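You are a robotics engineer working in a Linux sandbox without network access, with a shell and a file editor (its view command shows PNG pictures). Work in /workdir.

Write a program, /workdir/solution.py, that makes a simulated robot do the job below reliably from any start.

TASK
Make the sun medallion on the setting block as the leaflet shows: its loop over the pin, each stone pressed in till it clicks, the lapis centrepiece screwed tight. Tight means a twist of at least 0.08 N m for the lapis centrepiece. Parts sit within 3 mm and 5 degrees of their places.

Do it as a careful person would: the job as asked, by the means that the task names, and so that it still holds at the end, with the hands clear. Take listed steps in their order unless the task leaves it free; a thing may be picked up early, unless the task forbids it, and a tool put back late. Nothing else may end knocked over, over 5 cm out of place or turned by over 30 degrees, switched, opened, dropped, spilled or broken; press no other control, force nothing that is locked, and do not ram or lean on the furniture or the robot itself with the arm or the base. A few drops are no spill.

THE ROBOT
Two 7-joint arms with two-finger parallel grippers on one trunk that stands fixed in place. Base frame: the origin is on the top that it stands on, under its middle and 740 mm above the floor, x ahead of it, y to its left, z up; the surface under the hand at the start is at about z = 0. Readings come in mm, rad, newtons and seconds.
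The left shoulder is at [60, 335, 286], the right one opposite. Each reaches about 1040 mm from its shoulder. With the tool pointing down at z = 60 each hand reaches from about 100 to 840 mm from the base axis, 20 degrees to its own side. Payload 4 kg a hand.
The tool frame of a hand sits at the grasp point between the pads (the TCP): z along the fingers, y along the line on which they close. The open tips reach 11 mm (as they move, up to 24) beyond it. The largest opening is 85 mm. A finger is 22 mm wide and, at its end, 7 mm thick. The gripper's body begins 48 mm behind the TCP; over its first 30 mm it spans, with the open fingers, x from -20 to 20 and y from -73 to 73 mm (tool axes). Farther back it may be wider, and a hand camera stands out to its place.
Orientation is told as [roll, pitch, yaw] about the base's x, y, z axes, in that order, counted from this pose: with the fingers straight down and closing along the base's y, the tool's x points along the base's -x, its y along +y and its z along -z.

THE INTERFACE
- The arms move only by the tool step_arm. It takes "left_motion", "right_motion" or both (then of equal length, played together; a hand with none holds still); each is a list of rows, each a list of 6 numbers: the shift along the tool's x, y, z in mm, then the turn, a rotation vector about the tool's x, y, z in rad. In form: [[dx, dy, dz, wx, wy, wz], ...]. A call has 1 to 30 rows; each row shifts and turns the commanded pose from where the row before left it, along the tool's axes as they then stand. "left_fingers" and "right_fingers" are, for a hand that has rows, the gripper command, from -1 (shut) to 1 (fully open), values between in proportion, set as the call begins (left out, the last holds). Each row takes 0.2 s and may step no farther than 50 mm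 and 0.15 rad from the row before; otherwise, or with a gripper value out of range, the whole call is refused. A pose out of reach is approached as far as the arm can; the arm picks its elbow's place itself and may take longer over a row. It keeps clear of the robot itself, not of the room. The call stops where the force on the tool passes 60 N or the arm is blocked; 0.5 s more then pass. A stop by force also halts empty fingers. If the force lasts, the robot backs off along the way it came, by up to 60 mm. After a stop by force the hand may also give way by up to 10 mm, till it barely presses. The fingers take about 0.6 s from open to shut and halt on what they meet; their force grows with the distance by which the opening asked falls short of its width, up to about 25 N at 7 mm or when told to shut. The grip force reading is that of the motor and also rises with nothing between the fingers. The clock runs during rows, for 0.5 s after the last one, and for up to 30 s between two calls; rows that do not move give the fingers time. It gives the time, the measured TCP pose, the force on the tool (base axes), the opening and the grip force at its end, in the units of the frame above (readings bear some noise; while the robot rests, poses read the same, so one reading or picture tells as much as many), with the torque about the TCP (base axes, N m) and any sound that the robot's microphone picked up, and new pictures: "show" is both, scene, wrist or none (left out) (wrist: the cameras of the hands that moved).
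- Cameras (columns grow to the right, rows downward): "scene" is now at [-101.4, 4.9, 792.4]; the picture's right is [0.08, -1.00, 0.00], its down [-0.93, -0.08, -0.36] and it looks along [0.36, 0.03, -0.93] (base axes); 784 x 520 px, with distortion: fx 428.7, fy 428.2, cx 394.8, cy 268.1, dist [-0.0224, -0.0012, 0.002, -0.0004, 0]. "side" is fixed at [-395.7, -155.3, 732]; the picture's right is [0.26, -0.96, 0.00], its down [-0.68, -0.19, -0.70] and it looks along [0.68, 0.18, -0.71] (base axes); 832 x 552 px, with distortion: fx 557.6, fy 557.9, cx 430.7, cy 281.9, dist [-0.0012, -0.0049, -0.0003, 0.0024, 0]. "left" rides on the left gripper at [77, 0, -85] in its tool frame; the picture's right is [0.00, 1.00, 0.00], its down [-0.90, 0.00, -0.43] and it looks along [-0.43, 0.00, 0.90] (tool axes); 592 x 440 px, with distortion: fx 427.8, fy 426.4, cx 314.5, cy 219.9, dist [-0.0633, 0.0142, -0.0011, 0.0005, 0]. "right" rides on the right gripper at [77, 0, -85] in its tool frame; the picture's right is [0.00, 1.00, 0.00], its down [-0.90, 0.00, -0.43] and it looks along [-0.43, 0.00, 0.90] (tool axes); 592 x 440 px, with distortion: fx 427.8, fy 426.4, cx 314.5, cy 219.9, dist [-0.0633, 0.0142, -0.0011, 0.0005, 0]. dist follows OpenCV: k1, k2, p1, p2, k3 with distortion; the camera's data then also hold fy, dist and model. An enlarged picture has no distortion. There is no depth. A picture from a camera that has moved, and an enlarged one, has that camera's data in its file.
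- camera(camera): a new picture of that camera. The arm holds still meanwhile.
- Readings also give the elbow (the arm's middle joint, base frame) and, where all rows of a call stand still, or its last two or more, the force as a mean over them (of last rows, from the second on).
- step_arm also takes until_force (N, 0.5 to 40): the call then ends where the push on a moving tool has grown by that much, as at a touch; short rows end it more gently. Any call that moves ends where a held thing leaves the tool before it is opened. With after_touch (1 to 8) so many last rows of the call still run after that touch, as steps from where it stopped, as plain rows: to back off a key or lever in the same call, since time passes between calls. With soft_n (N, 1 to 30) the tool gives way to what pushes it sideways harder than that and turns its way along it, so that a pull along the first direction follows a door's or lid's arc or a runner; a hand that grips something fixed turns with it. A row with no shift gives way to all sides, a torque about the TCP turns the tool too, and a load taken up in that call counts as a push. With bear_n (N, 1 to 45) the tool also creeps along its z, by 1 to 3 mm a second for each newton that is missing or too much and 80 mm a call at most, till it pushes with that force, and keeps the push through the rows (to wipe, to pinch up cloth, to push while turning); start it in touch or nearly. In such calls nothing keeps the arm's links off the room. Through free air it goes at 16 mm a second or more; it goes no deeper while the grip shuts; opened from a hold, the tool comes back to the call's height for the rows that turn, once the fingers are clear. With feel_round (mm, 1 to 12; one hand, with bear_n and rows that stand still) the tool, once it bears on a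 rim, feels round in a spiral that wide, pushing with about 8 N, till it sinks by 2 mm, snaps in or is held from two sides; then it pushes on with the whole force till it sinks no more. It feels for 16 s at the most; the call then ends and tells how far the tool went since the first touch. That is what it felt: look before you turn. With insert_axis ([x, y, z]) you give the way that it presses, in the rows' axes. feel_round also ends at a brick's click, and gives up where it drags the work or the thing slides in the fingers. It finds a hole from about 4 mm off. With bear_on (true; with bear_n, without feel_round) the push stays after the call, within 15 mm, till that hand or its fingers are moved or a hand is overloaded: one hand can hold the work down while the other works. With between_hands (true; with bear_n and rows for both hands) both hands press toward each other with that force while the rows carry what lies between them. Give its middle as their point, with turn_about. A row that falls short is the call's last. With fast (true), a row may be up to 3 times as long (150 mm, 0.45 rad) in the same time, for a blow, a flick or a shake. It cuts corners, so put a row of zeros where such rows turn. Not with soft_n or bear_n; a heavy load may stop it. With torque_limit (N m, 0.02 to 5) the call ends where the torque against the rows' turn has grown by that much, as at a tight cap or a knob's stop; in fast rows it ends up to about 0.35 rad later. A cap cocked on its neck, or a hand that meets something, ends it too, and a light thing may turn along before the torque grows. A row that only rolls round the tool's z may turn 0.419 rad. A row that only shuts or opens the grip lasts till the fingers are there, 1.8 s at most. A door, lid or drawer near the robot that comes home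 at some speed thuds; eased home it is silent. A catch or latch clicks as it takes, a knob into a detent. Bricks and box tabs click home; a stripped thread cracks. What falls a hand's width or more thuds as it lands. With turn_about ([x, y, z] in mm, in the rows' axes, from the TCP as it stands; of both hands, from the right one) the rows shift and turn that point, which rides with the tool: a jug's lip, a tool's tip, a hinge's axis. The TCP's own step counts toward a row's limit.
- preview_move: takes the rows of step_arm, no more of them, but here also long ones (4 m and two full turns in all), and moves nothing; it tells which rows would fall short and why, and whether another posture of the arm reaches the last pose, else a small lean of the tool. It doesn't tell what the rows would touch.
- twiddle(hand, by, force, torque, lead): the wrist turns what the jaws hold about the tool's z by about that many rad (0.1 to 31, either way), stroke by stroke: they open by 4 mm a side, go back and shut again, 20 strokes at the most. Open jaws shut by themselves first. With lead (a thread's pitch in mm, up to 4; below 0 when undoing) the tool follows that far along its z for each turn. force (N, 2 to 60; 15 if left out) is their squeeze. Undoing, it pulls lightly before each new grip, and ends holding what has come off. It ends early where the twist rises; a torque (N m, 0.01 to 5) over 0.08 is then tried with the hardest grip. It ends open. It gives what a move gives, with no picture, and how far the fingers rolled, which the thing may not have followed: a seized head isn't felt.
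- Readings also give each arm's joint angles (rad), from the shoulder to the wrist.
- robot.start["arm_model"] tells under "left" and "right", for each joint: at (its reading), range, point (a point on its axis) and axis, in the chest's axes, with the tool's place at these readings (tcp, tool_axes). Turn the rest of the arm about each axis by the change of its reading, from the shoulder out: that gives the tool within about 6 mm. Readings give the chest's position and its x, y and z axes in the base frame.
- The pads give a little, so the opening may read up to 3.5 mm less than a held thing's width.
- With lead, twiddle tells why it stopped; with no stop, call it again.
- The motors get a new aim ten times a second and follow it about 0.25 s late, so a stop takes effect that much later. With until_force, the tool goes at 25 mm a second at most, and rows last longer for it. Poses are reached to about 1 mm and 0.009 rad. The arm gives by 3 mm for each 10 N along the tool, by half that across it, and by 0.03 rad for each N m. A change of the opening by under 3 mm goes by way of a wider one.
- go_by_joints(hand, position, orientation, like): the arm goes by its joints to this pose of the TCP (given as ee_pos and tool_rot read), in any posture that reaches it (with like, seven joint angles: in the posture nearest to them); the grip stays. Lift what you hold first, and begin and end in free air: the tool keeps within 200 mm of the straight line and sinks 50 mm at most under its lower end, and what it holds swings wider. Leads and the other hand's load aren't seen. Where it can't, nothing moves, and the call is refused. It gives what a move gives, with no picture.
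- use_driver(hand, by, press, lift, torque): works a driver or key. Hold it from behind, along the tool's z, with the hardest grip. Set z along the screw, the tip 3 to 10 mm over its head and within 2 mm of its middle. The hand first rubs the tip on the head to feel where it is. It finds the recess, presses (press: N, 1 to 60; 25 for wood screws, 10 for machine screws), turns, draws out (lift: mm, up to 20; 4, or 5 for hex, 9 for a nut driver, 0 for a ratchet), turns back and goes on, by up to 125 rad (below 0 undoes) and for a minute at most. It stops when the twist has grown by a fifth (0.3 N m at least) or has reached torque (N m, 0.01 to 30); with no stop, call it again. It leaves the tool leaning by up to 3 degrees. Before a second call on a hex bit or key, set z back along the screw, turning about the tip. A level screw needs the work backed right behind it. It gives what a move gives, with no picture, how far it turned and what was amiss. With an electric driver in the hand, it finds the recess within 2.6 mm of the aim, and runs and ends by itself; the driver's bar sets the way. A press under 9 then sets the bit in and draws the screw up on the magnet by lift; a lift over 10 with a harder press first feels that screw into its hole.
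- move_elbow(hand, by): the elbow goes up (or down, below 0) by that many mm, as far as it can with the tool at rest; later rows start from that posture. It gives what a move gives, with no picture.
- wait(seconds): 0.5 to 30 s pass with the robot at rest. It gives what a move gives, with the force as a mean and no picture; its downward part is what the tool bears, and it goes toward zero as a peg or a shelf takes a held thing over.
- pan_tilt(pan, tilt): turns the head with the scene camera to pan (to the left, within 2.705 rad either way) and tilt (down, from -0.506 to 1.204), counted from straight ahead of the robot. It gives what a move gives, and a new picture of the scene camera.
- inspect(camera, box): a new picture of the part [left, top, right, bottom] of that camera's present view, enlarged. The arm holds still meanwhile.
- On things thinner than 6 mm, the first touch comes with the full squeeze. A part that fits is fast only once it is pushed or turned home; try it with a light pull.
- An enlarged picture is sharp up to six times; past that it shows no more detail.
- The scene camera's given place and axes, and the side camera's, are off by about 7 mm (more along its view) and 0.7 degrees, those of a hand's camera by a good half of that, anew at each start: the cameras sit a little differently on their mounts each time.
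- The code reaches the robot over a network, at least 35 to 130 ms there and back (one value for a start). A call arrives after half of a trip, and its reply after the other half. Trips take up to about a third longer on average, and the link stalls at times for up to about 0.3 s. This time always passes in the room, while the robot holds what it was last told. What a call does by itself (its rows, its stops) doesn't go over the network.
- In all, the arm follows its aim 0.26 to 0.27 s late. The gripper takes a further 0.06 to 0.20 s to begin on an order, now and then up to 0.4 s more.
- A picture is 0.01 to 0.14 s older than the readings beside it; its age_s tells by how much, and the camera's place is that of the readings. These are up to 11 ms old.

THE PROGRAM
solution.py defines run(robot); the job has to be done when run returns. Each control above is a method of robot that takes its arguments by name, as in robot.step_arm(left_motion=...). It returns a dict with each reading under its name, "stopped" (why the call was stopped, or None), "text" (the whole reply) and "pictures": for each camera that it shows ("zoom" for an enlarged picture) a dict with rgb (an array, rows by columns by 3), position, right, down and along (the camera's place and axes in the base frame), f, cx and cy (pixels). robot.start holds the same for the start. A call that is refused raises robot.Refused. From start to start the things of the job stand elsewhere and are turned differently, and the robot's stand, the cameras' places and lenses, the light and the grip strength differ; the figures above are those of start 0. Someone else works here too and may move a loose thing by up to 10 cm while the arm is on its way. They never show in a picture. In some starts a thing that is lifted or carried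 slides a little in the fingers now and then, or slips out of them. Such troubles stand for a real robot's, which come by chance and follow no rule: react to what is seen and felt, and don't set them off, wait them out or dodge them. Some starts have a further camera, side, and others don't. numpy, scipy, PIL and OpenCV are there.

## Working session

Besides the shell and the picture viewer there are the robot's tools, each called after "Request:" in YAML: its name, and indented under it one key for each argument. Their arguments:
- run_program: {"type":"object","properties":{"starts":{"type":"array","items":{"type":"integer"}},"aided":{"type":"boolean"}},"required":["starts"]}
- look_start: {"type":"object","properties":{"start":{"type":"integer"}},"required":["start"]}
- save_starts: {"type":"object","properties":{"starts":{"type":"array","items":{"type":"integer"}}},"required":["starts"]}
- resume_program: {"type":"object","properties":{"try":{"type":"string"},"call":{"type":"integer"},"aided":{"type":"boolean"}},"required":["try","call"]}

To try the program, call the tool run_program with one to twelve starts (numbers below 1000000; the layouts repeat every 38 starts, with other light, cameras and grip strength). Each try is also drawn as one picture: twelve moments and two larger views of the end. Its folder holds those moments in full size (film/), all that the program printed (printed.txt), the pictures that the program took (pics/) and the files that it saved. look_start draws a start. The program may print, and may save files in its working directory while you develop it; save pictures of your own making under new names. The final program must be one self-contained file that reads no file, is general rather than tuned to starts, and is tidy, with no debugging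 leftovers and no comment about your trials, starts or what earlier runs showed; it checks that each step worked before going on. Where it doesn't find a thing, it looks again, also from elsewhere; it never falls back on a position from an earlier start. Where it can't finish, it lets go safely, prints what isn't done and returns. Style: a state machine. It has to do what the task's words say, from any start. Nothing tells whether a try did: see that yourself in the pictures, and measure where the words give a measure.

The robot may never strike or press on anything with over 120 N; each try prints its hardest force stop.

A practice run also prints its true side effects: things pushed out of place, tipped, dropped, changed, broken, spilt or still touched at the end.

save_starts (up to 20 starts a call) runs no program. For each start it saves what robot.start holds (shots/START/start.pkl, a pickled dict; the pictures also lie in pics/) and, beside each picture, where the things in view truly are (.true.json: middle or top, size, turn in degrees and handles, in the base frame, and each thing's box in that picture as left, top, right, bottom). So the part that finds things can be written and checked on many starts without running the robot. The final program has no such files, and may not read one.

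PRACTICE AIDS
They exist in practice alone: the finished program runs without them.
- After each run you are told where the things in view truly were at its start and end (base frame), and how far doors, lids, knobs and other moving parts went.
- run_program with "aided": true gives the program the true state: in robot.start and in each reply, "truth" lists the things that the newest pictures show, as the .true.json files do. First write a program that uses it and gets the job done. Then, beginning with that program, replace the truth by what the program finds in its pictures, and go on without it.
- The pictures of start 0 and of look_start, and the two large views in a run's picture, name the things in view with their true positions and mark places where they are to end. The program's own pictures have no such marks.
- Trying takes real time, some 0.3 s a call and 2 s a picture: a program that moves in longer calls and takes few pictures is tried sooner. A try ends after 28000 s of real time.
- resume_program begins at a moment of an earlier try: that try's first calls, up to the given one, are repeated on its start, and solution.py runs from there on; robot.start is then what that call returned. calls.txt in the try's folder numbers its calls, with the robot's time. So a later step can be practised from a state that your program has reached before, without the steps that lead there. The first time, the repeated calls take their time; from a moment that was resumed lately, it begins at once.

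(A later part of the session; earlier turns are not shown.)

```bash
cd /workdir && ls && wc -l dev/*.py && cat mk.py && cat dev/p1_head.py
```

```text
dev
dev_bak1
ed.py
lg.py
lib0.py
mk.py
mont.py
pics
runs
shots
sol.py
solution.py
start0
t1.py
t10.py
t11.py
t12.py
t13.py
t14.py
t15.py
t16.py
t17.py
t18.py
t19.py
t2.py
t20.py
t21.py
t22.py
t23.py
t24.py
t25.py
t26.py
t27.py
t28.py
t29.py
t3.py
t30.py
t31.py
t32.py
t33.py
t34.py
t35.py
t4.py
t5.py
t6.py
t7.py
t8.py
t9.py
tr.sh
v
x10.npy
x10b.npy
x10c.npy
x14.npy
    43 dev/base.py
    27 dev/e1.py
    17 dev/e10.py
    10 dev/e11.py
    20 dev/e2.py
    29 dev/e3.py
    26 dev/e4.py
    27 dev/e5.py
    21 dev/e6.py
    28 dev/e7.py
    23 dev/e8.py
    20 dev/e9.py
     7 dev/ex.py
    58 dev/hook.py
    49 dev/kin.py
   112 dev/p1_head.py
   244 dev/p2_vision.py
   268 dev/p3_fit.py
   124 dev/p4_body.py
   464 dev/p5_plan.py
   856 dev/p6_job.py
    70 dev/spy.py
    38 dev/x1.py
    19 dev/x2.py
    19 dev/x3.py
  2619 total
import glob,sys
def source(): return ''.join(open(f).read() for f in sorted(glob.glob('/workdir/dev/p[0-9]_*.py')))
open('/workdir/sol.py','w').write(source())
if __name__=='__main__':
    a=sys.argv[1]
    if a=='final': s=source().rstrip()+'\n'
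    elif a=='dev': s=source()+open('/workdir/dev/hook.py').read()+open('/workdir/dev/spy.py').read()+'\nrun=harness(run)\n'
    elif a[0]=='x': s=source()+open('/workdir/dev/hook.py').read()+open('/workdir/dev/spy.py').read()+open(f'/workdir/dev/{a}.py').read()+'\nrun=harness(run)\n'
    else: s=source()+open('/workdir/dev/hook.py').read()+open(f'/workdir/dev/{a}.py').read()+'\nrun=harness(run)\n'
    if a[0] in 'dx' and len(sys.argv)>2: s=s.replace('RESUME=None',f'RESUME=({sys.argv[2]!r},{sys.argv[3]},{(sys.argv[4:] or ["find"])[0]!r})')
    compile(s,'solution.py','exec');open('/workdir/solution.py','w').write(s)
"""Assembles the sun medallion: plate on the setting block, eight stones, lapis centrepiece.

Lengths are in mm and angles in rad, in the robot's base frame unless said otherwise.
"""
from functools import cached_property, partial

import cv2
import numpy as np
from scipy.ndimage import binary_fill_holes, map_coordinates
from scipy.optimize import least_squares
from scipy.sparse.csgraph import dijkstra
from scipy.spatial.transform import Rotation

# ---------------------------------------------------------------------------- the parts

BLOCK_TOP, BLOCK_RADIUS, BLOCK_UNDERSIDE = 46.0, 71.1, 28.0
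PEDESTAL_RADIUS, FOOT_HALF, FOOT_TOP = 53.0, 60.0, 7.5
PIN_TOP = BLOCK_TOP + 8.4
PINS = ((62.0, 0.0), (52.5, np.radians(101.25)), (52.5, np.radians(-101.25)))  # radius, bearing; loop pin first

PLATE_RADIUS, PLATE_REACH, PLATE_EDGE = 49.5, 69.5, 2.6
LONG_RAY, SHORT_RAY = (68.45, 5.6, 0.5), (61.45, 5.7, 0.5)  # tip radius, half widths at r = 47 and at the tip
LOOP_AT, LOOP_OUTER, LOOP_INNER = 62.0, 7.3, 4.1
SEAT_CIRCLE, SEAT_FLOOR, SEAT_RIM = 36.4, 3.0, 7.3
HUB_TOP, STUD_TOP, THREAD_START = 13.0, 20.0, 18.5

# A gem's profile as (radius, height); the fourth point is where its colour begins above the metal base.
STONE_PROFILE = np.array([(7.3, 0), (8, 1), (8, 4.6), (7.75, 4.6), (7.75, 11.2), (7.2, 12.6), (5.9, 13.6), (3.5, 14.6), (0, 15)])
LAPIS_PROFILE = np.array([(13.6, 0), (13.9, 1), (13.9, 9.6), (13, 9.6), (13, 14), (12, 16.2), (9.8, 17.9), (5.8, 19.4), (0, 20)])

TIGHT_TORQUE = 0.15  # N m; at least 0.08 is asked for

# The leaflet's steps in their order: the stone, and its seat's bearing from the loop in degrees.
SEATS = (("carnelian", 22.5), ("carnelian", -22.5), ("howlite", 67.5), ("howlite", -67.5),
         ("turquoise", 112.5), ("turquoise", -112.5), ("amethyst", 157.5), ("amethyst", -157.5))

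# Direction of each gem's tint against grey, as the angle of (log red/green, log blue/green) in degrees.
HUES = {"carnelian": -12, "amethyst": 58, "lapis": 106, "turquoise": 179}
BRASS_HUE = -75

LEAFLET_HALF, LEAFLET_RUN, LEAFLET_TOP, LEAFLET_DEPTH = 210.0, 134.0, 265.0, 193.0
LEAFLET_LIP = 7.0   # how far the card's foot stands out before its bright face

# The bench to which the block is screwed, in the block's axes (x toward the loop pin). A wall runs behind it,
# shelves stand at its left end and another bench, with things on it, at its right.
BENCH_FRONT, BENCH_BACK, BENCH_HALF = -485.0, 312.0, 600.0
SHELVES_FRONT, NEIGHBOUR_TOP = -170.0, 300.0

# ---------------------------------------------------------------------------- the robot

TOOL_DOWN = np.diag([-1.0, 1.0, -1.0])
UP = np.array([0.0, 0.0, 1.0])
FULL_GAP = 85.0
CAMERA_AT = np.array([77.0, 0.0, -85.0])  # a hand's camera in its tool frame, and its right, down and along
CAMERA_AXES = np.array([[0.0, 1.0, 0.0], [-0.902, 0.0, -0.432], [-0.432, 0.0, 0.902]]).T


# ---------------------------------------------------------------------------- geometry

def turn(angle):
    """Rotation about the vertical."""
    c, s = np.cos(angle), np.sin(angle)
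    return np.array([[c, -s, 0.0], [s, c, 0.0], [0.0, 0.0, 1.0]])


def rotation(vector):
    return Rotation.from_rotvec(vector).as_matrix()


def wrap(angle):
    return (angle + np.pi) % (2 * np.pi) - np.pi


def radial(angle):
    """Level unit vectors at the given bearings."""
    angle = np.asarray(angle, float)
    return np.stack([np.cos(angle), np.sin(angle), np.zeros_like(angle)], -1)


def unit(vector):
    return vector / (np.linalg.norm(vector) + 1e-12)


def at_height(point, z):
    return np.array([point[0], point[1], z], float)


def level_distance(a, b):
    return np.linalg.norm((np.asarray(a)[..., :2] - np.asarray(b)[..., :2]), axis=-1)


def tool_axes(yaw, lean=0.0):
    """Axes of a tool that points down, turned by yaw and leant about the line on which it closes."""
    return turn(yaw) @ rotation([0.0, lean, 0.0]) @ TOOL_DOWN


def tip_reach(gap):
    """How far the fingertips stand beyond the TCP at this opening."""
    return float(np.interp(gap, [0, 17, 29, 51, 70, 85], [23.7, 24.1, 23.6, 20.8, 16.2, 10.8]))


def grid(spans, step, ways):
    """Shifts along these directions, by up to the spans."""
    marks = [np.arange(-(span // step), span // step + 1) * step for span in spans]
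    return np.stack(np.meshgrid(*marks), -1).reshape(-1, len(spans)) @ ways


def chain(start, end, radius, count):
    """Balls (x, y, z, radius) along a line."""
    return np.c_[np.linspace(start, end, count), np.full(count, float(radius))]
```

```bash
cd /workdir && cat dev/p6_job.py
```

```text
# ---------------------------------------------------------------------------- the job

class Hopeless(Exception):
    """The job can't be finished."""


class Grip:
    """A hand's pose for gripping a part, the opening on the way there, and the way back from it."""

    def __init__(self, hand, place, axes, joints, gap, back):
        self.hand, self.place, self.axes, self.joints, self.gap, self.back = hand, place, axes, joints, gap, back

    def resembles(self, other):
        return (self.hand is other.hand and np.linalg.norm(self.place - other.place) < 15
                and np.abs(self.axes - other.axes).max() < 0.3)


# Kinds of grip in the order of preference: the tool's lean, how far the part sits from the middle of the pads,
# by how much the fingers open wider than the part, and the clearance that the arm needs.
GRIP_STYLES = ((0.0, 0, 11, 4.0), (0.0, 6, 10, 3.0), (0.0, 6, 6, 1.5), (0.2, 0, 10, 3.0), (0.2, 6, 8, 2.0),
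               (0.35, 0, 10, 3.0), (0.35, 6, 8, 2.0), (0.5, 5, 8, 2.0), (0.62, 5, 6, 0.5))
LEAST_ROOM = -2.0     # the clearance at which a grip is still tried, gently, where there is no better one
MOST_LEAN = (-0.6, 1.15)   # how far the tool can lean near the table, with its camera down and up

YAWS = np.arange(24) * np.pi / 12
HOVER = 80.0          # distance from which a grip is approached
HEAD_DOUBT = 25.0     # how far off a place seen from the head may be
GEM_FIT = 0.35        # the least fit at which a gem is taken to be there
TABLE_MIDDLE, TABLE_HALF = np.array([220.0, 0.0, 0.0]), 540.0

# Where a hand looks at the block from: its roll, its height and how far it stands aside.
STANDS = ((2.1, 135, 25), (0.7, 195, -45), (-0.7, 130, -25), (-2.1, 185, 45))


class Job:
    """The state machine: each state is a method that does its step and returns the next state."""

    def __init__(self, robot):
        self.robot, self.room = robot, Room()
        self.hands = [Hand(robot, name, self.room) for name in ("left", "right")]
        self.hands[0].other, self.hands[1].other = self.hands[::-1]
        self.hand = self.hands[0]          # the hand at work
        self.steps = [("plate", None), *SEATS, ("lapis", None)]
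        self.part, self.grip = None, None  # the loose part that is being fetched, and how
        self.held = None                   # the part in the hand, with its pose in the tool frame
        self.last_held_at = None           # where it was when the fingers last showed it
        self.head_shift = np.zeros(3)      # correction of the head camera's place
        self.unclicked = 0                 # how many of the stones in their cups aren't fast
        self.trail = None                  # points near which a missing part should lie
        self.falls = {}                    # for each kind of part that left the fingers, the way along which it did
        self.others = 0                    # how many of its kind were known when a part went missing
        self.first_looks = []              # the searches that are made at once for it
        self.searches = []                 # the searches that are left for the present step, if no part is known
        self.unseen = np.zeros((0, 3))     # spots of the bench that the present search hasn't seen
        self.phantoms = []                 # what was taken for a part and a closer look didn't confirm
        self.setbacks, self.trips = 0, 0   # in the present step
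        self.failed = []                   # the grips that didn't get hold of a part, in the present step

    @property
    def kind(self):
        return self.steps[0][0]

    def work(self):
        state = self.survey
        while state is not None:
            try:
                state = state()
            except (Trouble, self.robot.Refused) as trouble:
                print(f"Setback: {trouble}")
                self.setbacks += 1
                state = self.recover if self.setbacks <= 12 else self.give_up
            except Hopeless as reason:
                print(f"Stopping: {reason}")
                state = self.give_up

    # ------------------------------------------------------------------------ looking

    def head_view(self, picture):
        """A view from the head, with the robot masked."""
        view = View(dict(picture, position=np.array(picture["position"]) + self.head_shift))
        view.hide_balls(np.concatenate([MAST_BALLS[:-1]] + [hand.balls() for hand in self.hands]) + [0, 0, 0, 6])
        return view

    def take_in(self, view, middle, half, step, doubt):
        """Notes the loose parts that a view shows and the spots of the bench that it covers."""
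        room = self.room
        room.hide_in(view)
        room.take_in(view, middle, half, step, doubt)
        room.loose = [part for part in room.loose if not self.refuted(part)]
        covered = np.abs(self.unseen - middle)[:, :2].max(1) < half - 15
        for shift in 11 * radial(np.arange(4) * np.pi / 2):
            covered &= view.sees(view.project(self.unseen + shift))
        self.unseen = self.unseen[~covered]

    def refuted(self, part):
        """Whether the like of it was looked for there in vain: once for a glimpse from afar, else twice."""
        vain = sum(part.kind == other.kind and level_distance(part.place, other.place) < 12 for other in self.phantoms)
        return vain >= (1 if part.doubt >= HEAD_DOUBT or part.kind is None else 2)

    def note_plate(self, view, middle, half, doubt):
        """Looks for the loose plate in a view of the bench."""
        found = find_plate(view, middle, half) if self.kind == "plate" else None
        if found is None or not self.room.on_bench(found[0]):
            return
        place, bearing, margin = found
        plate = next((part for part in self.room.loose if part.kind == "plate"), None)
        if plate is None:
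            plate = Part("plate", place, doubt)
            self.room.loose.append(plate)
        plate.place, plate.axes, plate.doubt = place, turn(bearing), max(doubt, 10.0)
        if doubt < HEAD_DOUBT and margin > 0.015:
            place, axes, fit = fit_plate(view, place, plate.axes, False)
            if fit > 0.5:
                plate.place, plate.axes, plate.doubt = place, axes, 1.0

    def look_round(self, hand, middle, half):
        """Takes a picture with a hand's camera and notes the parts that it shows."""
        view = hand.look()
        self.take_in(view, middle, half, 1.0, 4.0)
        self.note_plate(view, middle, half, 4.0)

    def look_from_head(self, enlarged):
        """Looks the bench over with the head camera; if enlarged, in four tiles."""
        room = self.room
        for hand in self.hands:
            hand.park()
        picture = self.robot.pan_tilt(pan=0.0, tilt=1.204)["pictures"]["scene"]
        view = self.head_view(picture)
        room.leaflet, room.bumped = find_leaflet(view, room.block) or room.leaflet, False
        self.take_in(view, TABLE_MIDDLE, TABLE_HALF, 1.5, HEAD_DOUBT)
        self.note_plate(view, TABLE_MIDDLE, TABLE_HALF, HEAD_DOUBT)
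        for corner in 0.45 * np.array(list(np.ndindex(2, 2))) if enlarged else []:
            box = np.r_[corner, corner + 0.55] * np.tile(picture["rgb"].shape[1::-1], 2)
            view = self.head_view(self.robot.inspect(camera="scene", box=np.int32(box).tolist())["pictures"]["zoom"])
            self.take_in(view, TABLE_MIDDLE, TABLE_HALF, 1.5, HEAD_DOUBT)

    def peer_at(self, spot):
        """Looks at a spot of the table with whichever hand's camera best sees it; tells whether one could."""
        axes = np.array([tool_axes(yaw, lean) for lean in (0.0, 0.45, -0.45) for yaw in YAWS[::2]])
        places = spot - axes @ (CAMERA_AT + 270 * CAMERA_AXES[:, 2] + [25, 0, 0])
        options = []
        for hand in self.hands:
            joints, room = hand.try_poses(places, axes, [0])
            sight = hand.sight(Part("lapis", spot, 0.0), places, axes)
            worth = np.minimum(sight, 20) / 4 - hand.effort(joints) - 3 * np.abs(axes[:, 2, 0]) - 2 * hand.parked
            options += [(worth[i], hand, i, joints[i]) for i in np.flatnonzero((room > 15) & (sight > -2))]
        for _, hand, i, joints in sorted(options, key=lambda option: -option[0])[:4]:
            try:
                hand.travel(places[i], axes[i], joints)
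            except NoWay:
                continue
            self.hand = hand
            self.look_round(hand, spot, 200)
            return True
        return False

    def look_at_block(self, centre, roll, height, aside):
        """A picture of the block from one side with the hand at work; None if it can't get there."""
        hand = self.hand
        axes = tool_axes(np.arctan2(*(hand.arm.shoulder - centre)[1::-1]) + roll + 0.1 * self.setbacks)
        places = at_height(centre, height) + np.outer([1, 0.5, 0], axes @ [0.4 * (height - 135), aside, 0])
        joints, clear = hand.try_poses(places, np.array([axes] * 3), [0])
        if clear.max() < 15:
            return None
        best = np.argmax(clear >= 15)
        hand.travel(places[best], axes, joints[best])
        hand.settle()
        return hand.look()

    # ------------------------------------------------------------------------ getting ready

    def survey(self):
        """Finds the block and the leaflet, folds the arms away and looks the bench over."""
        room = self.room
        for hand in self.hands:
            if not hand.parked:
                hand.draw_in()
        for pan in (0.0, -0.5, 0.5):
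            view = self.head_view(self.robot.pan_tilt(pan=pan, tilt=1.15)["pictures"]["scene"])
            room.block = find_block(view, np.array([300.0, 0.0]), 420)
            room.leaflet = None if room.block is None else find_leaflet(view, room.block)
            if room.leaflet is not None:
                self.look_from_head(False)
                return self.calibrate
        raise Hopeless("the setting block and the leaflet weren't found")

    def calibrate(self):
        """Measures the block, its pins and a hand camera's mounting error, from four sides; one hand at a time."""
        room = self.room
        plates = [part.place for part in room.loose if part.kind == "plate"] or [room.block]
        self.hand = hand = max((hand for hand in self.hands if not hand.calibrated),
                               key=lambda hand: level_distance(hand.arm.shoulder, plates[0]))
        centre, views = room.block, []
        for stand in STANDS if hand.joints[6] < 0 else STANDS[::-1]:
            view = self.look_at_block(centre, *stand)
            if view is None:
                continue
            views.append(view)
            if len(views) == 1 and room.block_turn is None:
                centre = find_block(views[0], centre, 150)
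                if centre is None:
                    raise Trouble(f"the {hand.name} camera doesn't show the block")
        if len(views) < 3:
            raise Trouble(f"the {hand.name} hand can't look at the block from enough sides")
        mount, centre, fit = fit_mount(views, centre)
        bearing, clearness = find_pins(views, centre)
        if fit < 0.5 or clearness < 1.2:
            raise Trouble(f"the {hand.name} camera doesn't show the block clearly")
        hand.mount, hand.calibrated = mount, True
        if room.block_turn is None:
            self.head_shift = centre - room.block
            for part in room.loose + room.outlines:
                part.place = part.place + self.head_shift
            room.leaflet.foot += self.head_shift
        room.block, room.block_turn = centre, bearing
        for view in views:
            self.take_in(view, centre, 230, 1.2, 4.0)
        return self.next_step() if hand.other.calibrated else self.calibrate

    # ------------------------------------------------------------------------ searching for a part

    def candidates(self):
        """The loose parts that would do for the present step: one on the block, else the surest and handiest first."""
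        parts = [part for part in self.room.loose if part.kind == self.kind]
        return sorted(parts, key=lambda part: level_distance(part.place, self.hand.arm.shoulder) - 5000 * part.on_block
                      + 0.5 * level_distance(part.place, self.room.block) + 600 * (part.sightings < 2 and part.doubt > 5))

    def bench_spots(self):
        """Spots all over the bench where a gem could lie."""
        spots = at_height(self.room.block, 8.0) + grid((500, 580), 20.0, turn(self.room.block_turn).T[:2])
        balls = np.c_[spots, np.zeros(len(spots))][:, None]
        fixed = np.concatenate([MAST_BALLS] + [hand.arm.column_balls() for hand in self.hands])
        return spots[self.room.on_bench(spots) & (self.room.clearance(balls) > 4) & (ball_gap(balls, fixed) > 4)]

    def plan_searches(self):
        """Lists the searches for the present step's part, the most promising first."""
        fell = self.kind in self.falls
        self.trail, self.first_looks, self.unseen = self.falls.get(self.kind, self.room.block[None]), [], self.bench_spots()
        guesses, sweeps = [partial(self.guess, 200.0)] * 3 * fell, [partial(self.sweep, np.inf)] * 14
        self.searches = [*guesses, self.search_from_head, *guesses, *sweeps, self.search_block,
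                         *[partial(self.guess, np.inf)] * 6, self.search_anew, *sweeps, *sweeps, self.search_from_head]

    def miss(self, *trail, fell=False):
        """Sets out to look for a part that went missing, or fell, along these points."""
        trail = np.concatenate([np.linspace(a, b, 8) for a, b in zip(trail, trail[1:] + trail[-1:])])
        if fell:
            self.falls[self.kind], self.room.outlines = trail, []
            self.plan_searches()
        self.trail, self.others, self.unseen = trail, len(self.candidates()), self.bench_spots()
        self.first_looks = [partial(self.sweep, 120.0)] * 4
        if fell and level_distance(trail, self.room.block).min() < BLOCK_RADIUS + 25:
            self.first_looks.insert(0, self.search_block)

    def find(self):
        """Goes on to fetch a part for the present step, or to the next search for one."""
        if self.room.bumped:
            self.look_from_head(False)
        parts = self.candidates()
        if self.first_looks and len(parts) <= self.others:
            return self.first_looks.pop(0)
        self.first_looks = []
        if parts:
            return self.take_stray if parts[0].on_block else self.approach
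        if self.searches:
            return self.searches.pop(0)
        raise Hopeless(f"no {self.kind} was found")

    def search_from_head(self):
        self.look_from_head(True)
        return self.find

    def search_anew(self):
        self.unseen, self.phantoms = self.bench_spots(), []
        return self.find

    def sweep(self, reach):
        """Looks with a hand at the likeliest unseen patch of the bench within this distance from the trail."""
        away = level_distance(self.unseen[:, None], self.trail).min(1)
        spots, away = self.unseen[away < reach], away[away < reach]
< truncated lines 280-541 >
...----------------------------------------------------- the leaflet's steps

    def step_done(self):
        self.steps.pop(0)
        return self.next_step()

    def next_step(self):
        """Forgets what went wrong in the last step."""
        self.setbacks, self.trips, self.failed = 0, 0, []
        for hand in self.hands:
            hand.refused, hand.in_the_way = [], []
        if self.steps:
            self.plan_searches()
        return self.press_home

    def measure_held_plate(self):
        self.check_hold()
        place, axes, fit = fit_plate(self.hand.look(), *self.held_pose(), True, (6.0, 3.0, 1.5, 0.8, 0.6))
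        if fit < 0.4:
            raise Trouble("the plate in the hand isn't seen clearly")
        self.hold(self.held, place, axes)

    def plate_grip(self, height):
        """The tool's pose that brings the held plate this high over its place on the block."""
        axes = turn(self.room.block_turn) @ self.held.axes.T
        return self.room.block + height * UP - axes @ self.held.place, axes

    def lay_plate(self):
        """Lowers the plate onto the block with its loop over the pin."""
        hand, room = self.hand, self.room
        place, axes = self.plate_grip(28)
        joints, clear = hand.try_poses(place, axes, [0])
        if clear[0] < 0:
            raise Trouble("the plate can't be brought over the block in this grip")
        hand.travel(place, axes, joints[0], 28)
        hand.settle()
        for _ in range(4):
            self.measure_held_plate()
            hand.go(*self.plate_grip(12), step=5.0, rest=1)
            self.check_hold()
            hand.lower(self.plate_grip(-5)[0], 4.0)
            self.measure_held_plate()
            place, axes = self.held_pose()
            if place[2] < BLOCK_TOP + 1.5 and axes[2, 2] > np.cos(0.04):
                break
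            hand.go(hand.aim + 14 * UP, step=5.0, rest=2)
        else:
            raise Trouble("the plate doesn't go down over the pins")
        room.plate = self.let_go(11)
        room.plate.place, room.plate.axes = at_height(place, BLOCK_TOP), turn(np.arctan2(axes[1, 0], axes[0, 0]))
        hand.go(hand.aim + 40 * UP, step=10.0, rest=1)
        if not self.measure_medallion(hand.look()):
            room.plate = None
            self.miss(room.block, fell=True)
            raise Trouble("the plate doesn't lie in its place")
        return self.step_done()

    def measure_medallion(self, view):
        """Measures the plate on the block, where it has a little play; tells whether it is in its place."""
        room = self.room
        place, axes, fit = fit_plate(view, room.plate.place, room.plate.axes, False, (2.5, 1.2, 0.7))
        twist = wrap(np.arctan2(axes[1, 0], axes[0, 0]) - room.block_turn)
        if fit < 0.35 or level_distance(place, room.block) > 2.8 or abs(twist) > np.radians(4.5):
            return False
        room.plate.place, room.plate.axes = place, axes
        return True

    def seat_axes(self, seat):
        """Upright tool axes for working at a seat: the fingers close toward the plate's middle, clear of its neighbours."""
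        bearing = np.arctan2(*(seat - self.room.plate.place)[1::-1])
        return np.array([tool_axes(bearing + side + nudge) for side in (-np.pi / 2, np.pi / 2) for nudge in (0, -0.13, 0.13)])

    def ways_to_set(self, hand, foot):
        """Tool poses that set the present gem with its foot so in the tool frame: places, axes, postures over them, clearances."""
        lapis = self.kind == "lapis"
        goal = self.target()[0] + lapis * (THREAD_START - HUB_TOP) * UP
        axes = np.array([tool_axes(yaw) for yaw in YAWS]) if lapis else self.seat_axes(goal)
        places, lift = goal - axes @ foot, BLOCK_TOP + STUD_TOP + 14 - goal[2]
        return places + lift * UP, axes, *hand.try_poses(places, axes, [lift, 0], 34 if lapis else 22, self.room.plate)

    def carry_gem(self):
        """Brings the held gem over its place, with the fingers turned clear of what is already there."""
        hand, lapis = self.hand, self.held.kind == "lapis"
        places, axes, joints, clear = self.ways_to_set(hand, self.held.place)
        if clear.max() <= LEAST_ROOM:
            return self.put_down
        # For the lapis the wrist's roll must have room for the strokes.
        worth = -np.abs(joints[:, 6] + hand.arm.side) if lapis else np.minimum(clear, 5) - hand.effort(joints) / 2
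        best = np.argmax(np.where(clear > LEAST_ROOM, worth, -np.inf))
        hand.travel(places[best], axes[best], joints[best], 30.0)
        self.check_hold()
        return self.start_thread if lapis else self.press_stone

    def misfit(self, height=None):
        """Looks at the held gem and its place in one picture; gives the level shift that brings it there.

        A height tells how far over the block its foot is known to stand.
        """
        hand, gem = self.hand, self.held
        self.check_hold()
        view = hand.look()
        if not self.measure_medallion(view):
            raise Trouble("the plate isn't seen in its place")
        view.clear[:] = 255
        foot = self.held_pose()[0] if height is None else at_height(self.held_pose()[0], BLOCK_TOP + height)
        middle, _ = fit_gem(view, gem.kind, foot + gem.top / 2 * UP, (6.0, 0.8), hand.axes.T[:2])
        self.hold(gem, middle - gem.top / 2 * UP, np.eye(3))
        return at_height(self.target()[0] - middle, 0.0)

    def foot_height(self):
        return self.held_pose()[0][2] - BLOCK_TOP

    def over_target(self, height):
        """The TCP's place that brings the held gem's foot this high over the block, above its place."""
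        return at_height(self.target()[0], BLOCK_TOP + height) - self.hand.aim_axes @ self.held.place

    def press_stone(self):
        """Lines the stone up with its cup and presses it in till it clicks."""
        hand = self.hand
        hand.go(self.over_target(SEAT_RIM + 5), step=8.0, rest=2)
        aim = hand.place + self.misfit()
        hand.heard("snap")
        for _ in range(4):
            if level_distance(aim, hand.aim) > 0.7:
                hand.go(at_height(aim, self.over_target(SEAT_RIM + 3)[2]), rest=1)
            hand.lower(at_height(aim, self.over_target(SEAT_FLOOR - 6)[2]), 6.0)
            self.check_hold()
            in_cup = self.foot_height() < SEAT_RIM - 2
            if in_cup and "snap" not in hand.sounds:
                hand.lower(hand.aim - 9 * UP, 14.0)
            if in_cup or "snap" in hand.sounds:
                break
            aim = aim + self.misfit(SEAT_RIM)
            hand.go(hand.aim + 5 * UP)
        else:
            raise Trouble(f"the {self.kind} doesn't go into its cup")
        stone = self.let_go(6)
        hand.go(hand.aim + 32 * UP, step=11.0)
        return self.stone_set(stone, hand.heard("snap") > 0)

    def stone_set(self, stone, clicked):
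        stone.place, stone.axes, stone.step = self.target()[0], np.eye(3), self.steps[0]
        self.room.fitted.append(stone)
        self.unclicked += not clicked
        return self.step_done()

    def press_on(self, gem, force):
        """Presses on a gem of the medallion with the shut fingertips; gives how far it stood above its place."""
        axes = self.seat_axes(gem.place)
        place = gem.place + (gem.top + tip_reach(0)) * UP
        for hand in (self.hand, self.hand.other):
            joints, clear = hand.try_poses(np.tile(place, (len(axes), 1)), axes, [20, 0], 0.0, gem)
            if clear.max() > LEAST_ROOM:
                break
        else:
            raise Trouble(f"no hand can press on the {gem.kind}")
        best = np.argmax(np.minimum(clear, 5) - hand.effort(joints) / 2)
        self.hand = hand
        hand.set_gap(0.0)
        hand.travel(place + 20 * UP, axes[best], joints[best], 20.0)
        hand.lower(place - 8 * UP, 3.0)
        proud = hand.place[2] - place[2]
        if force and "snap" not in hand.sounds:
            hand.lower(hand.aim - 16 * UP, force)
        hand.go(place + 30 * UP, step=11.0)
        return proud

    def press_home(self):
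        """Presses on the stones, the last one first, while one of them hasn't clicked or was heard to come loose."""
        stones = [gem for gem in self.room.fitted if gem.kind != "lapis"]
        self.unclicked += sum(hand.heard("pop") for hand in self.hands)
        for force in (12.0, 22.0):
            for stone in sorted(stones, key=lambda stone: level_distance(stone.place, stones[-1].place)):
                if self.unclicked > 0:
                    self.press_on(stone, force)
                    self.unclicked -= self.hand.heard("snap")
        if self.unclicked > 0:
            self.unclicked = 0
            print("A stone gives no click.")
            return self.inspect
        return self.find if self.steps else self.inspect

    def start_thread(self):
        """Sets the lapis on the stud and gives it a first turn."""
        hand = self.hand
        hand.go(self.over_target(STUD_TOP + 5), step=8.0, rest=2)
        aim = hand.place + self.misfit()
        for _ in range(5):
            hand.go(at_height(aim, self.over_target(STUD_TOP + 3)[2]), rest=1)
            hand.lower(at_height(aim, self.over_target(HUB_TOP)[2]), 4.0)
            shift = self.misfit()
            if np.linalg.norm(shift) < 0.9:
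                break
            aim = aim + shift
            hand.go(hand.aim + 4 * UP)
        else:
            raise Trouble("the lapis doesn't go onto the stud")
        hand.go(hand.aim - 0.7 * UP)
        lapis = self.release()
        lapis.place, lapis.axes, lapis.step = self.target()[0], np.eye(3), self.steps[0]
        self.room.fitted.append(lapis)
        self.twiddle(2 * np.pi, 1.0)
        return self.tighten

    def twiddle(self, by, lead):
        """Turns the lapis stroke by stroke; tells whether it came to take the torque."""
        hand = self.hand
        hand.read(self.robot.twiddle(hand=hand.name, by=by, force=20.0, torque=TIGHT_TORQUE, lead=lead))
        hand.aim, hand.aim_axes = hand.place, hand.axes
        return bool(hand.stopped) and "torque asked" in hand.stopped

    def turning_place(self):
        """The TCP's place for turning the lapis, with the fingertips above the stones."""
        return at_height(self.room.plate.place, BLOCK_TOP + SEAT_FLOOR + 16.5 + tip_reach(28))

    def tighten(self):
        """Screws the lapis down till it takes the torque, and feels that it is down."""
        hand = self.hand
        for _ in range(3):
            hand.move(self.turning_place(), rest=2)
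            if self.twiddle(20.0, 0.2):
                hand.go(hand.aim + 45 * UP, step=11.0)
                if self.press_on(self.room.fitted[-1], 0.0) > 2.0:
                    raise Trouble("the lapis sticks before it is down")
                return self.step_done()
        raise Trouble("the lapis doesn't come tight")

    def unscrew(self):
        """Takes the lapis off the stud, so that it can be set anew."""
        hand, lapis = self.hand, self.room.fitted[-1]
        hand.set_gap(lapis.width + 10)
        place, axes = self.turning_place() + 2 * UP, np.array([tool_axes(yaw) for yaw in YAWS])
        joints, clear = hand.try_poses(np.tile(place, (len(axes), 1)), axes, [40, 0], None, lapis)
        best = np.argmax(np.where(clear > LEAST_ROOM, -np.abs(joints[:, 6] + hand.arm.side), -np.inf))
        hand.travel(place + 40 * UP, axes[best], joints[best], 40.0)
        if not hand.lower(place, 4.0):
            self.twiddle(-24.0, -1.0)
            hand.set_gap(0.0)
        self.room.fitted.pop()
        self.hold(lapis, hand.place - (self.turning_place() - lapis.place), np.eye(3))
        self.last_held_at = self.room.block
        hand.move(hand.aim + 30 * UP, until_force=3.0)
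        return self.recover

    def inspect(self):
        """Looks the medallion over; a gem that isn't in its place is done again."""
        room = self.room
        self.hand.set_gap(FULL_GAP)
        plate_seen, missing = False, room.fitted
        for stand in STANDS if self.hand.joints[6] < 0 else STANDS[::-1]:
            view = self.look_at_block(room.block, *stand) if missing or not plate_seen else None
            if view is not None:
                plate_seen |= self.measure_medallion(view)
                missing = [gem for gem in missing if kind_at(view, gem.place + (gem.top - 3) * UP, 4.0) != gem.kind]
        if not plate_seen:
            raise Hopeless("the plate isn't seen in its place")
        if missing:
            self.steps[:0] = [gem.step for gem in missing]
            room.fitted = [gem for gem in room.fitted if gem not in missing]
            self.miss(room.block, fell=True)
            raise Trouble(f"a {missing[0].kind} isn't seen in its place")
        if self.steps:
            return self.find
        print("The medallion is finished.")
        return self.withdraw

    def withdraw(self):
        try:
            for hand in self.hands:
                hand.park()
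        except Trouble as trouble:
            print(f"An arm stays over the table: {trouble}")
        return None

    # ------------------------------------------------------------------------ when things go wrong

    def rise(self):
        """Draws the hand back to where it is clear of everything on the table."""
        hand = self.hand
        if hand.place[2] < 110:
            back = -hand.aim_axes[:, 2] if self.held is None and hand.place[2] < 70 else UP
            hand.move(hand.aim + back * min(HOVER, (115 - hand.place[2]) / back[2]), step=10.0)

    def recover(self):
        """Gets the hand clear, empty, and takes the present step up again."""
        hand = self.hand
        if not all(hand.calibrated for hand in self.hands):
            return self.survey if self.room.block_turn is None else self.calibrate
        if self.steps and self.kind == "lapis" and any(gem.kind == "lapis" for gem in self.room.fitted):
            self.rise()
            return self.unscrew
        if self.held is not None:
            hand.set_gap(0.0)
            if not hand.holding:
                self.miss(self.last_held_at, self.release().middle, fell=True)
                hand.read(self.robot.wait(seconds=2.0))
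        self.rise()
        return self.press_home if self.held is None else self.put_down

    def give_up(self):
        """Sets down what is held, gets the hands clear and tells what isn't done."""
        try:
            self.rise()
            if self.held is not None and self.hand.holding:
                self.put_down()
        except (Trouble, Hopeless, self.robot.Refused):
            if self.held is not None:
                self.hand.move(at_height(self.hand.aim, 15.0), step=6.0, until_force=3.0)
                self.let_go(11)
            self.rise()
        print("Not done: " + (", ".join(kind for kind, _ in self.steps) or "the last check"))
        return self.withdraw


def run(robot):
    Job(robot).work()
```

```bash
cd /workdir && sed -n 276,545p dev/p6_job.py
```

```text
    def sweep(self, reach):
        """Looks with a hand at the likeliest unseen patch of the bench within this distance from the trail."""
        away = level_distance(self.unseen[:, None], self.trail).min(1)
        spots, away = self.unseen[away < reach], away[away < reach]
        if len(spots):
            spot = spots[np.argmax((level_distance(spots[:, None], spots) < 90).sum(1) ** 0.5 * np.exp(-away / 200))]
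            radius = 15 if self.peer_at(at_height(spot, 0.0)) else 60
            self.unseen = self.unseen[level_distance(self.unseen, spot) > radius]
        return self.find

    def guess(self, reach):
        """Takes the colourless thing nearest to where the gem fell for that gem, lying with its metal side up."""
        room, trail = self.room, self.falls.get(self.kind, self.trail)
        things = room.outlines + [part for part in room.loose if part.kind == "howlite" and not part.examined]
        things = [(level_distance(trail, thing.place).min() + thing.doubt, Part(None, thing.place, thing.doubt)) for thing in things]
        things = [(away, thing) for away, thing in things if away < reach and not self.refuted(thing)]
        if things and self.kind != "plate":
            thing = min(things, key=lambda pair: pair[0])[1]
            self.phantoms.append(thing)
            room.loose = [part for part in room.loose if part.kind != "howlite" or level_distance(part.place, thing.place) > 15]
            room.loose.append(Part(self.kind, thing.place, max(thing.doubt, 6.0)))
            room.loose[-1].tipped = True
        return self.find

    def search_block(self):
        """Looks for a part that fell onto the block."""
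        return self.find

    # ------------------------------------------------------------------------ fetching a part

    def take_stray(self):
        """Deals with a part that fell onto the block: it is pressed home if it fell into its cup, else fetched."""
        part = self.candidates()[0]
        if part.kind not in ("plate", "lapis") and not part.tipped and np.linalg.norm(part.place - self.target()[0]) < 3.5:
            self.room.loose.remove(part)
            return self.stone_set(part, False)
        return self.approach

    def target(self):
        """Where the foot of the present step's part is to end, and its axes there."""
        plate = self.room.plate
        if self.kind == "plate":
            return self.room.block, turn(self.room.block_turn)
        if self.kind == "lapis":
            return plate.place + HUB_TOP * UP, plate.axes
        return plate.place + SEAT_CIRCLE * plate.axes @ radial(np.radians(self.steps[0][1])) + SEAT_FLOOR * UP, plate.axes

    def grip_places(self, part, middle, axes, shifts):
        """The TCP's places for gripping a part whose middle is there, so far along the pads, with these tool axes."""
        bottom = middle[2] - part.depth(part.axes[:, 2])
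        floor = bottom + SEAT_FLOOR * (part.kind == "plate")
        if part.on_block and self.room.plate is not None:
            among_cups = level_distance(middle, self.room.block) < PLATE_RADIUS + 14
            floor = max(floor, BLOCK_TOP + (SEAT_RIM if among_cups else SEAT_FLOOR))
        slope = axes[:, 2, 0]
        tips = np.maximum(0 if part.tipped else bottom + part.tips, floor + 1.4 + 11 * np.abs(slope) + shifts * slope)
        return at_height(middle, 0.0) + np.outer(tips, UP) - tip_reach(part.width) * axes[:, :, 2] - shifts[:, None] * axes[:, :, 0]

    def ways_to_grip(self, part):
        """Yields sets of grips (yaw, lean, shift), each with its spare opening and needed clearance, the best set first."""
        x, y, z = part.axes[:, 2]
        yaws = YAWS if abs(z) > 0.97 else np.arctan2(y, x) + np.array([np.pi, 0.0, -np.pi / 2, np.pi / 2])[:2 if abs(z) > 0.3 else 4]
        if part.tipped:
            # With its crown toward the camera and near the pads' far edge, leaning the tool will stand it up.
            for lean, spare, need in ((-0.15, 11, 4.0), (0.0, 8, 2.0)):
                yield [(yaw, lean, -4) for yaw in (yaws if abs(z) > 0.97 else yaws[:1])], spare, need
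        for lean, shift, spare, need in GRIP_STYLES:
            finer = np.r_[yaws, yaws + np.pi / 24] if lean and len(yaws) > 4 else yaws
            if not (part.kind == "plate" and shift):
                yield [(yaw, side, end) for side in {lean, -lean} for end in {shift, -shift} for yaw in finer], spare, need

    def choose_grip(self, part):
        """The best way to grip a part: upright where there is room, else leaning; None if there is none."""
        flat = part.kind == "plate"
        goal, goal_axes = self.target()
        sets_it = [flat or self.ways_to_set(hand, [0, 0, tip_reach(part.width) + part.tips])[3].max() > LEAST_ROOM
                   for hand in self.hands]
        tight = [(-np.inf, None)]
        for ways, spare, need in self.ways_to_grip(part):
            axes, shifts = np.array([tool_axes(*way[:2]) for way in ways]), np.array(ways)[:, 2]
            places, gap, options = self.grip_places(part, part.middle, axes, shifts), part.width + spare, []
            back = np.tile(UP, (len(axes), 1)) if flat else -axes[:, :, 2]
            low = places[:, 2] + 24 * axes[:, 2, 2] + shifts * axes[:, 2, 0] < part.middle[2] + (-0.5 if part.tipped else 2.0)
            for hand, handy in zip(self.hands, sets_it):
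                joints, room = hand.try_poses(places, axes, [HOVER, 50, 25, 0], gap, part, flat)
                sight = np.minimum(*[hand.sight(part, places + lift * back, axes) for lift in (HOVER, 20)])
                stays = np.abs(axes - hand.aim_axes).max((1, 2)) < 0.02
                worth = (np.minimum(room, 9) / 3 + np.minimum(sight, 12) / 4 - hand.effort(joints)
                         - 2.5 * hand.parked + 1.5 * stays + 8 * handy)
                if flat and part.doubt < 5:
                    carried = goal_axes @ part.axes.T @ axes
                    ends, end_room = hand.try_poses(self.grip_places(part, goal + part.top / 2 * UP, carried, shifts), carried,
                                                    [30, 0], gap, part, True)
                    worth += (axes[:, :, 0] @ part.axes[:, 0]) / 2 - 4 * np.clip(0.45 - hand.arm.slack(ends), 0, None)
                    room = np.minimum(room, end_room)
                for i in np.flatnonzero((room > LEAST_ROOM) & (sight > 0) & low):
                    grip = Grip(hand, places[i], axes[i], joints[i], gap, back[i])
                    failures = sum(grip.resembles(other) for other in self.failed)
                    if room[i] > need and sight[i] > 6 and not failures:
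                        options.append((worth[i], grip))
                    tight.append((min(room[i], sight[i] - 2, 4.0) + 0.7 * stays[i] - 10 * failures, grip))
            if options:
                return max(options, key=lambda option: option[0])[1]
        return max(tight, key=lambda option: option[0])[1]

    def forget(self, part):
        """Gives up a part that isn't where it was thought to be, and sets out to look round there."""
        self.phantoms.append(part)
        if part in self.room.loose:
            self.room.loose.remove(part)
        self.miss(part.middle)
        if part.on_block:
            self.first_looks.insert(0, self.search_block)

    def approach(self):
        """Brings a hand over the part and looks, till the part lies where the hand is aimed."""
        part = self.candidates()[0]
        self.trips += 1
        if self.trips > 30:
            raise Hopeless(f"the {part.kind} can't be brought to its place")
        for _ in range(5):
            grip, before, sightings = self.choose_grip(part), part.middle, part.sightings
            if grip is None:
                if part.doubt > 3 and not part.on_block and self.peer_at(part.place) and part in self.room.loose:
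                    if self.choose_grip(part) is not None:
                        continue
                self.forget(part)
                raise Trouble(f"there is no room to grip the {part.kind}")
            self.hand = hand = grip.hand
            if abs(hand.gap - grip.gap) > 8:
                hand.set_gap(grip.gap)
            hand.travel(grip.place + HOVER * grip.back, grip.axes, grip.joints, HOVER)
            if not part.on_block:
                part.doubt = max(part.doubt, 4.0)
                self.look_round(hand, part.middle, 130)
                if not (part.doubt < 2 if part.kind == "plate" else part.sightings > sightings):
                    self.forget(part)
                    return self.find
            again = self.choose_grip(part)
            if again and again.hand is hand and np.allclose(again.axes, grip.axes) and level_distance(part.middle, before) < 20:
                self.part, self.grip = part, again
                return self.grasp
        raise Trouble(f"the {part.kind} gives no steady aim")

    def examine(self, part):
        """Measures a part from close by; tells whether it is there."""
        if part.kind == "plate":
            place, axes, fit = fit_plate(self.hand.look(), part.place, part.axes, part.on_block)
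            if fit > 0.4:
                part.place, part.axes = place, axes
            return fit > 0.4
        view = self.hand.look(part.middle, part.radius + 16)
        if part.on_block:
            axis, kind = part.axes[:, 2], part.kind
            middle, fit = fit_gem(view, kind, part.middle, (4.0, 4.0), axis=axis)
        else:
            self.room.hide_in(view)
            middle, axis, fit, kind = pose_gem([view], part.kind, part.middle, True)
        if fit < GEM_FIT:
            return False
        if kind != part.kind and axis[2] > 0.97:
            self.room.loose.append(Part(kind, at_height(middle, 0.0), 4.0))
            self.room.loose[-1].examined = True
            return False
        part.lay(middle, axis)
        part.examined = True
        return True

    def grasp(self):
        """Goes down to the part, looks once more from just above it, grips it and lifts it."""
        hand, part, grip = self.hand, self.part, self.grip
        self.failed.append(grip)
        above = (max(part.top, part.width) + 4) * grip.back
        hand.go(grip.place + above, gap=grip.gap, rest=2)
        middle, axis, tipped = part.middle, part.axes[:, 2], part.tipped
        if not self.examine(part):
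            self.forget(part)
            raise Trouble(f"the {part.kind} isn't where it was")
        if part.axes[:, 2] @ axis < 0.96 or part.tipped != tipped:
            self.failed.pop()
            hand.go(grip.place + HOVER * grip.back)
            return self.approach
        place = grip.place + part.middle - middle
        if level_distance(place, grip.place) > 1.5:
            hand.go(place + above)
        if hand.lower(place, 4.0) and hand.place[2] > place[2] + 2:
            raise Trouble(f"the fingers met something on the way to the {part.kind}")
        hand.set_gap(0.0)
        self.room.loose.remove(part)
        if not (hand.holding if part.tipped else abs(hand.gap - part.width + 0.5) < 2.5):
            self.miss(part.middle, fell=part.on_block)
            hand.set_gap(grip.gap)
            raise Trouble(f"the fingers didn't close on the {part.kind}")
        self.failed.pop()
        self.hold(part, part.place, part.axes)
        self.check_hold()
        away = np.zeros(3)
        if part.kind == "plate":
            away = 10 * radial(np.arctan2(*(part.place - self.room.block)[1::-1]))
            hand.go(place + 24 * grip.back, step=8.0)
        hand.go(place + HOVER * grip.back + away, step=14.0)
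        self.check_hold()
        if part.kind == "plate":
            return self.lay_plate
        return self.put_down if part.tipped or abs(grip.axes[2, 0]) > 0.05 else self.carry_gem

    def hold(self, part, place, axes):
        """Notes that the hand holds a part which now has this pose."""
        hand = self.hand
        part.place, part.axes = hand.axes.T @ (place - hand.place), hand.axes.T @ axes
        self.held, hand.load = part, placed(part.balls(), part.place[None], part.axes[None])[0]

    def held_pose(self):
        return self.hand.place + self.hand.axes @ self.held.place, self.hand.axes @ self.held.axes

    def check_hold(self):
        if not self.hand.holding:
            raise Trouble(f"the {self.held.kind} left the fingers")
        self.last_held_at = self.held_pose()[0]

    def release(self):
        """Notes that the held part stays where it is; gives it, with its pose in the base frame."""
        part = self.held
        part.place, part.axes = self.held_pose()
        self.held, self.hand.load = None, np.zeros((0, 4))
        return part

    def let_go(self, spare):
        """Opens the fingers a little and gives the part."""
        part = self.release()
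        self.hand.set_gap(part.width + spare)
        return part

    def put_down(self):
        """Sets the held part on a free spot of the table near the block, as nearly upright as the tool can lean."""
        hand, part, room = self.hand, self.held, self.room
        spots = np.concatenate([at_height(room.block, 0.0) + (r + part.radius) * radial(YAWS) for r in (115, 150, 190, 240)])
        free = room.clearance(np.c_[spots + 5 * UP, np.full(len(spots), part.radius)][:, None])
        before_leaflet = (room.leaflet.foot - spots) @ room.leaflet.back > 90
        spots = spots[(free > 30) & (spots[:, 0] > 120 + part.radius) & before_leaflet & room.on_bench(spots)]
        # The other hand should be able to take over there.
        shared = np.array([250 < level_distance(spot, hand.other.arm.shoulder) < 640 for spot in spots])
        x, y, z = part.axes[:, 2]
        needed = 0.0 if abs(y) > 0.7 else wrap(np.arctan2(x, -z) - 1) + 1
        for lean in np.clip(needed, *MOST_LEAN) * np.array([1.0, 0.87, 0.74] if part.tipped and len(spots) else [1.0] * bool(len(spots))):
            axes = np.array([tool_axes(yaw, lean) for yaw in YAWS[::2] for _ in spots])
            places = np.tile(spots, (len(YAWS[::2]), 1)) + part.depth(axes[0] @ part.axes[:, 2]) * UP - axes @ part.middle
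            joints, clear = hand.try_poses(places, axes, [HOVER, 0], part.width + 11, None, True)
            if clear.max() > 3:
                break
        else:
            raise Hopeless(f"there is no free spot for the {part.kind}")
        worth = np.minimum(clear, 20) / 10 - hand.effort(joints) + 2 * np.tile(shared, len(YAWS[::2]))
        best = np.argmax(np.where(clear > 3, worth, -np.inf))
        hand.travel(places[best] + HOVER * UP, axes[best], joints[best], 0.0 if lean else HOVER)
        hand.go(places[best] + 12 * UP)
        self.check_hold()
        hand.lower(places[best] - 8 * UP, 3.0)
        self.let_go(11)
        part.tipped = part.axes[2, 2] < 0.8
        part.place, part.axes, part.doubt = at_height(part.middle, 0.0), np.eye(3), 6.0
        room.loose.append(part)
        hand.go(hand.aim + HOVER * UP)
        return self.find

    # ------------------------------------------------------------------------ the leaflet's steps

    def step_done(self):
        self.steps.pop(0)
        return self.next_step()
```

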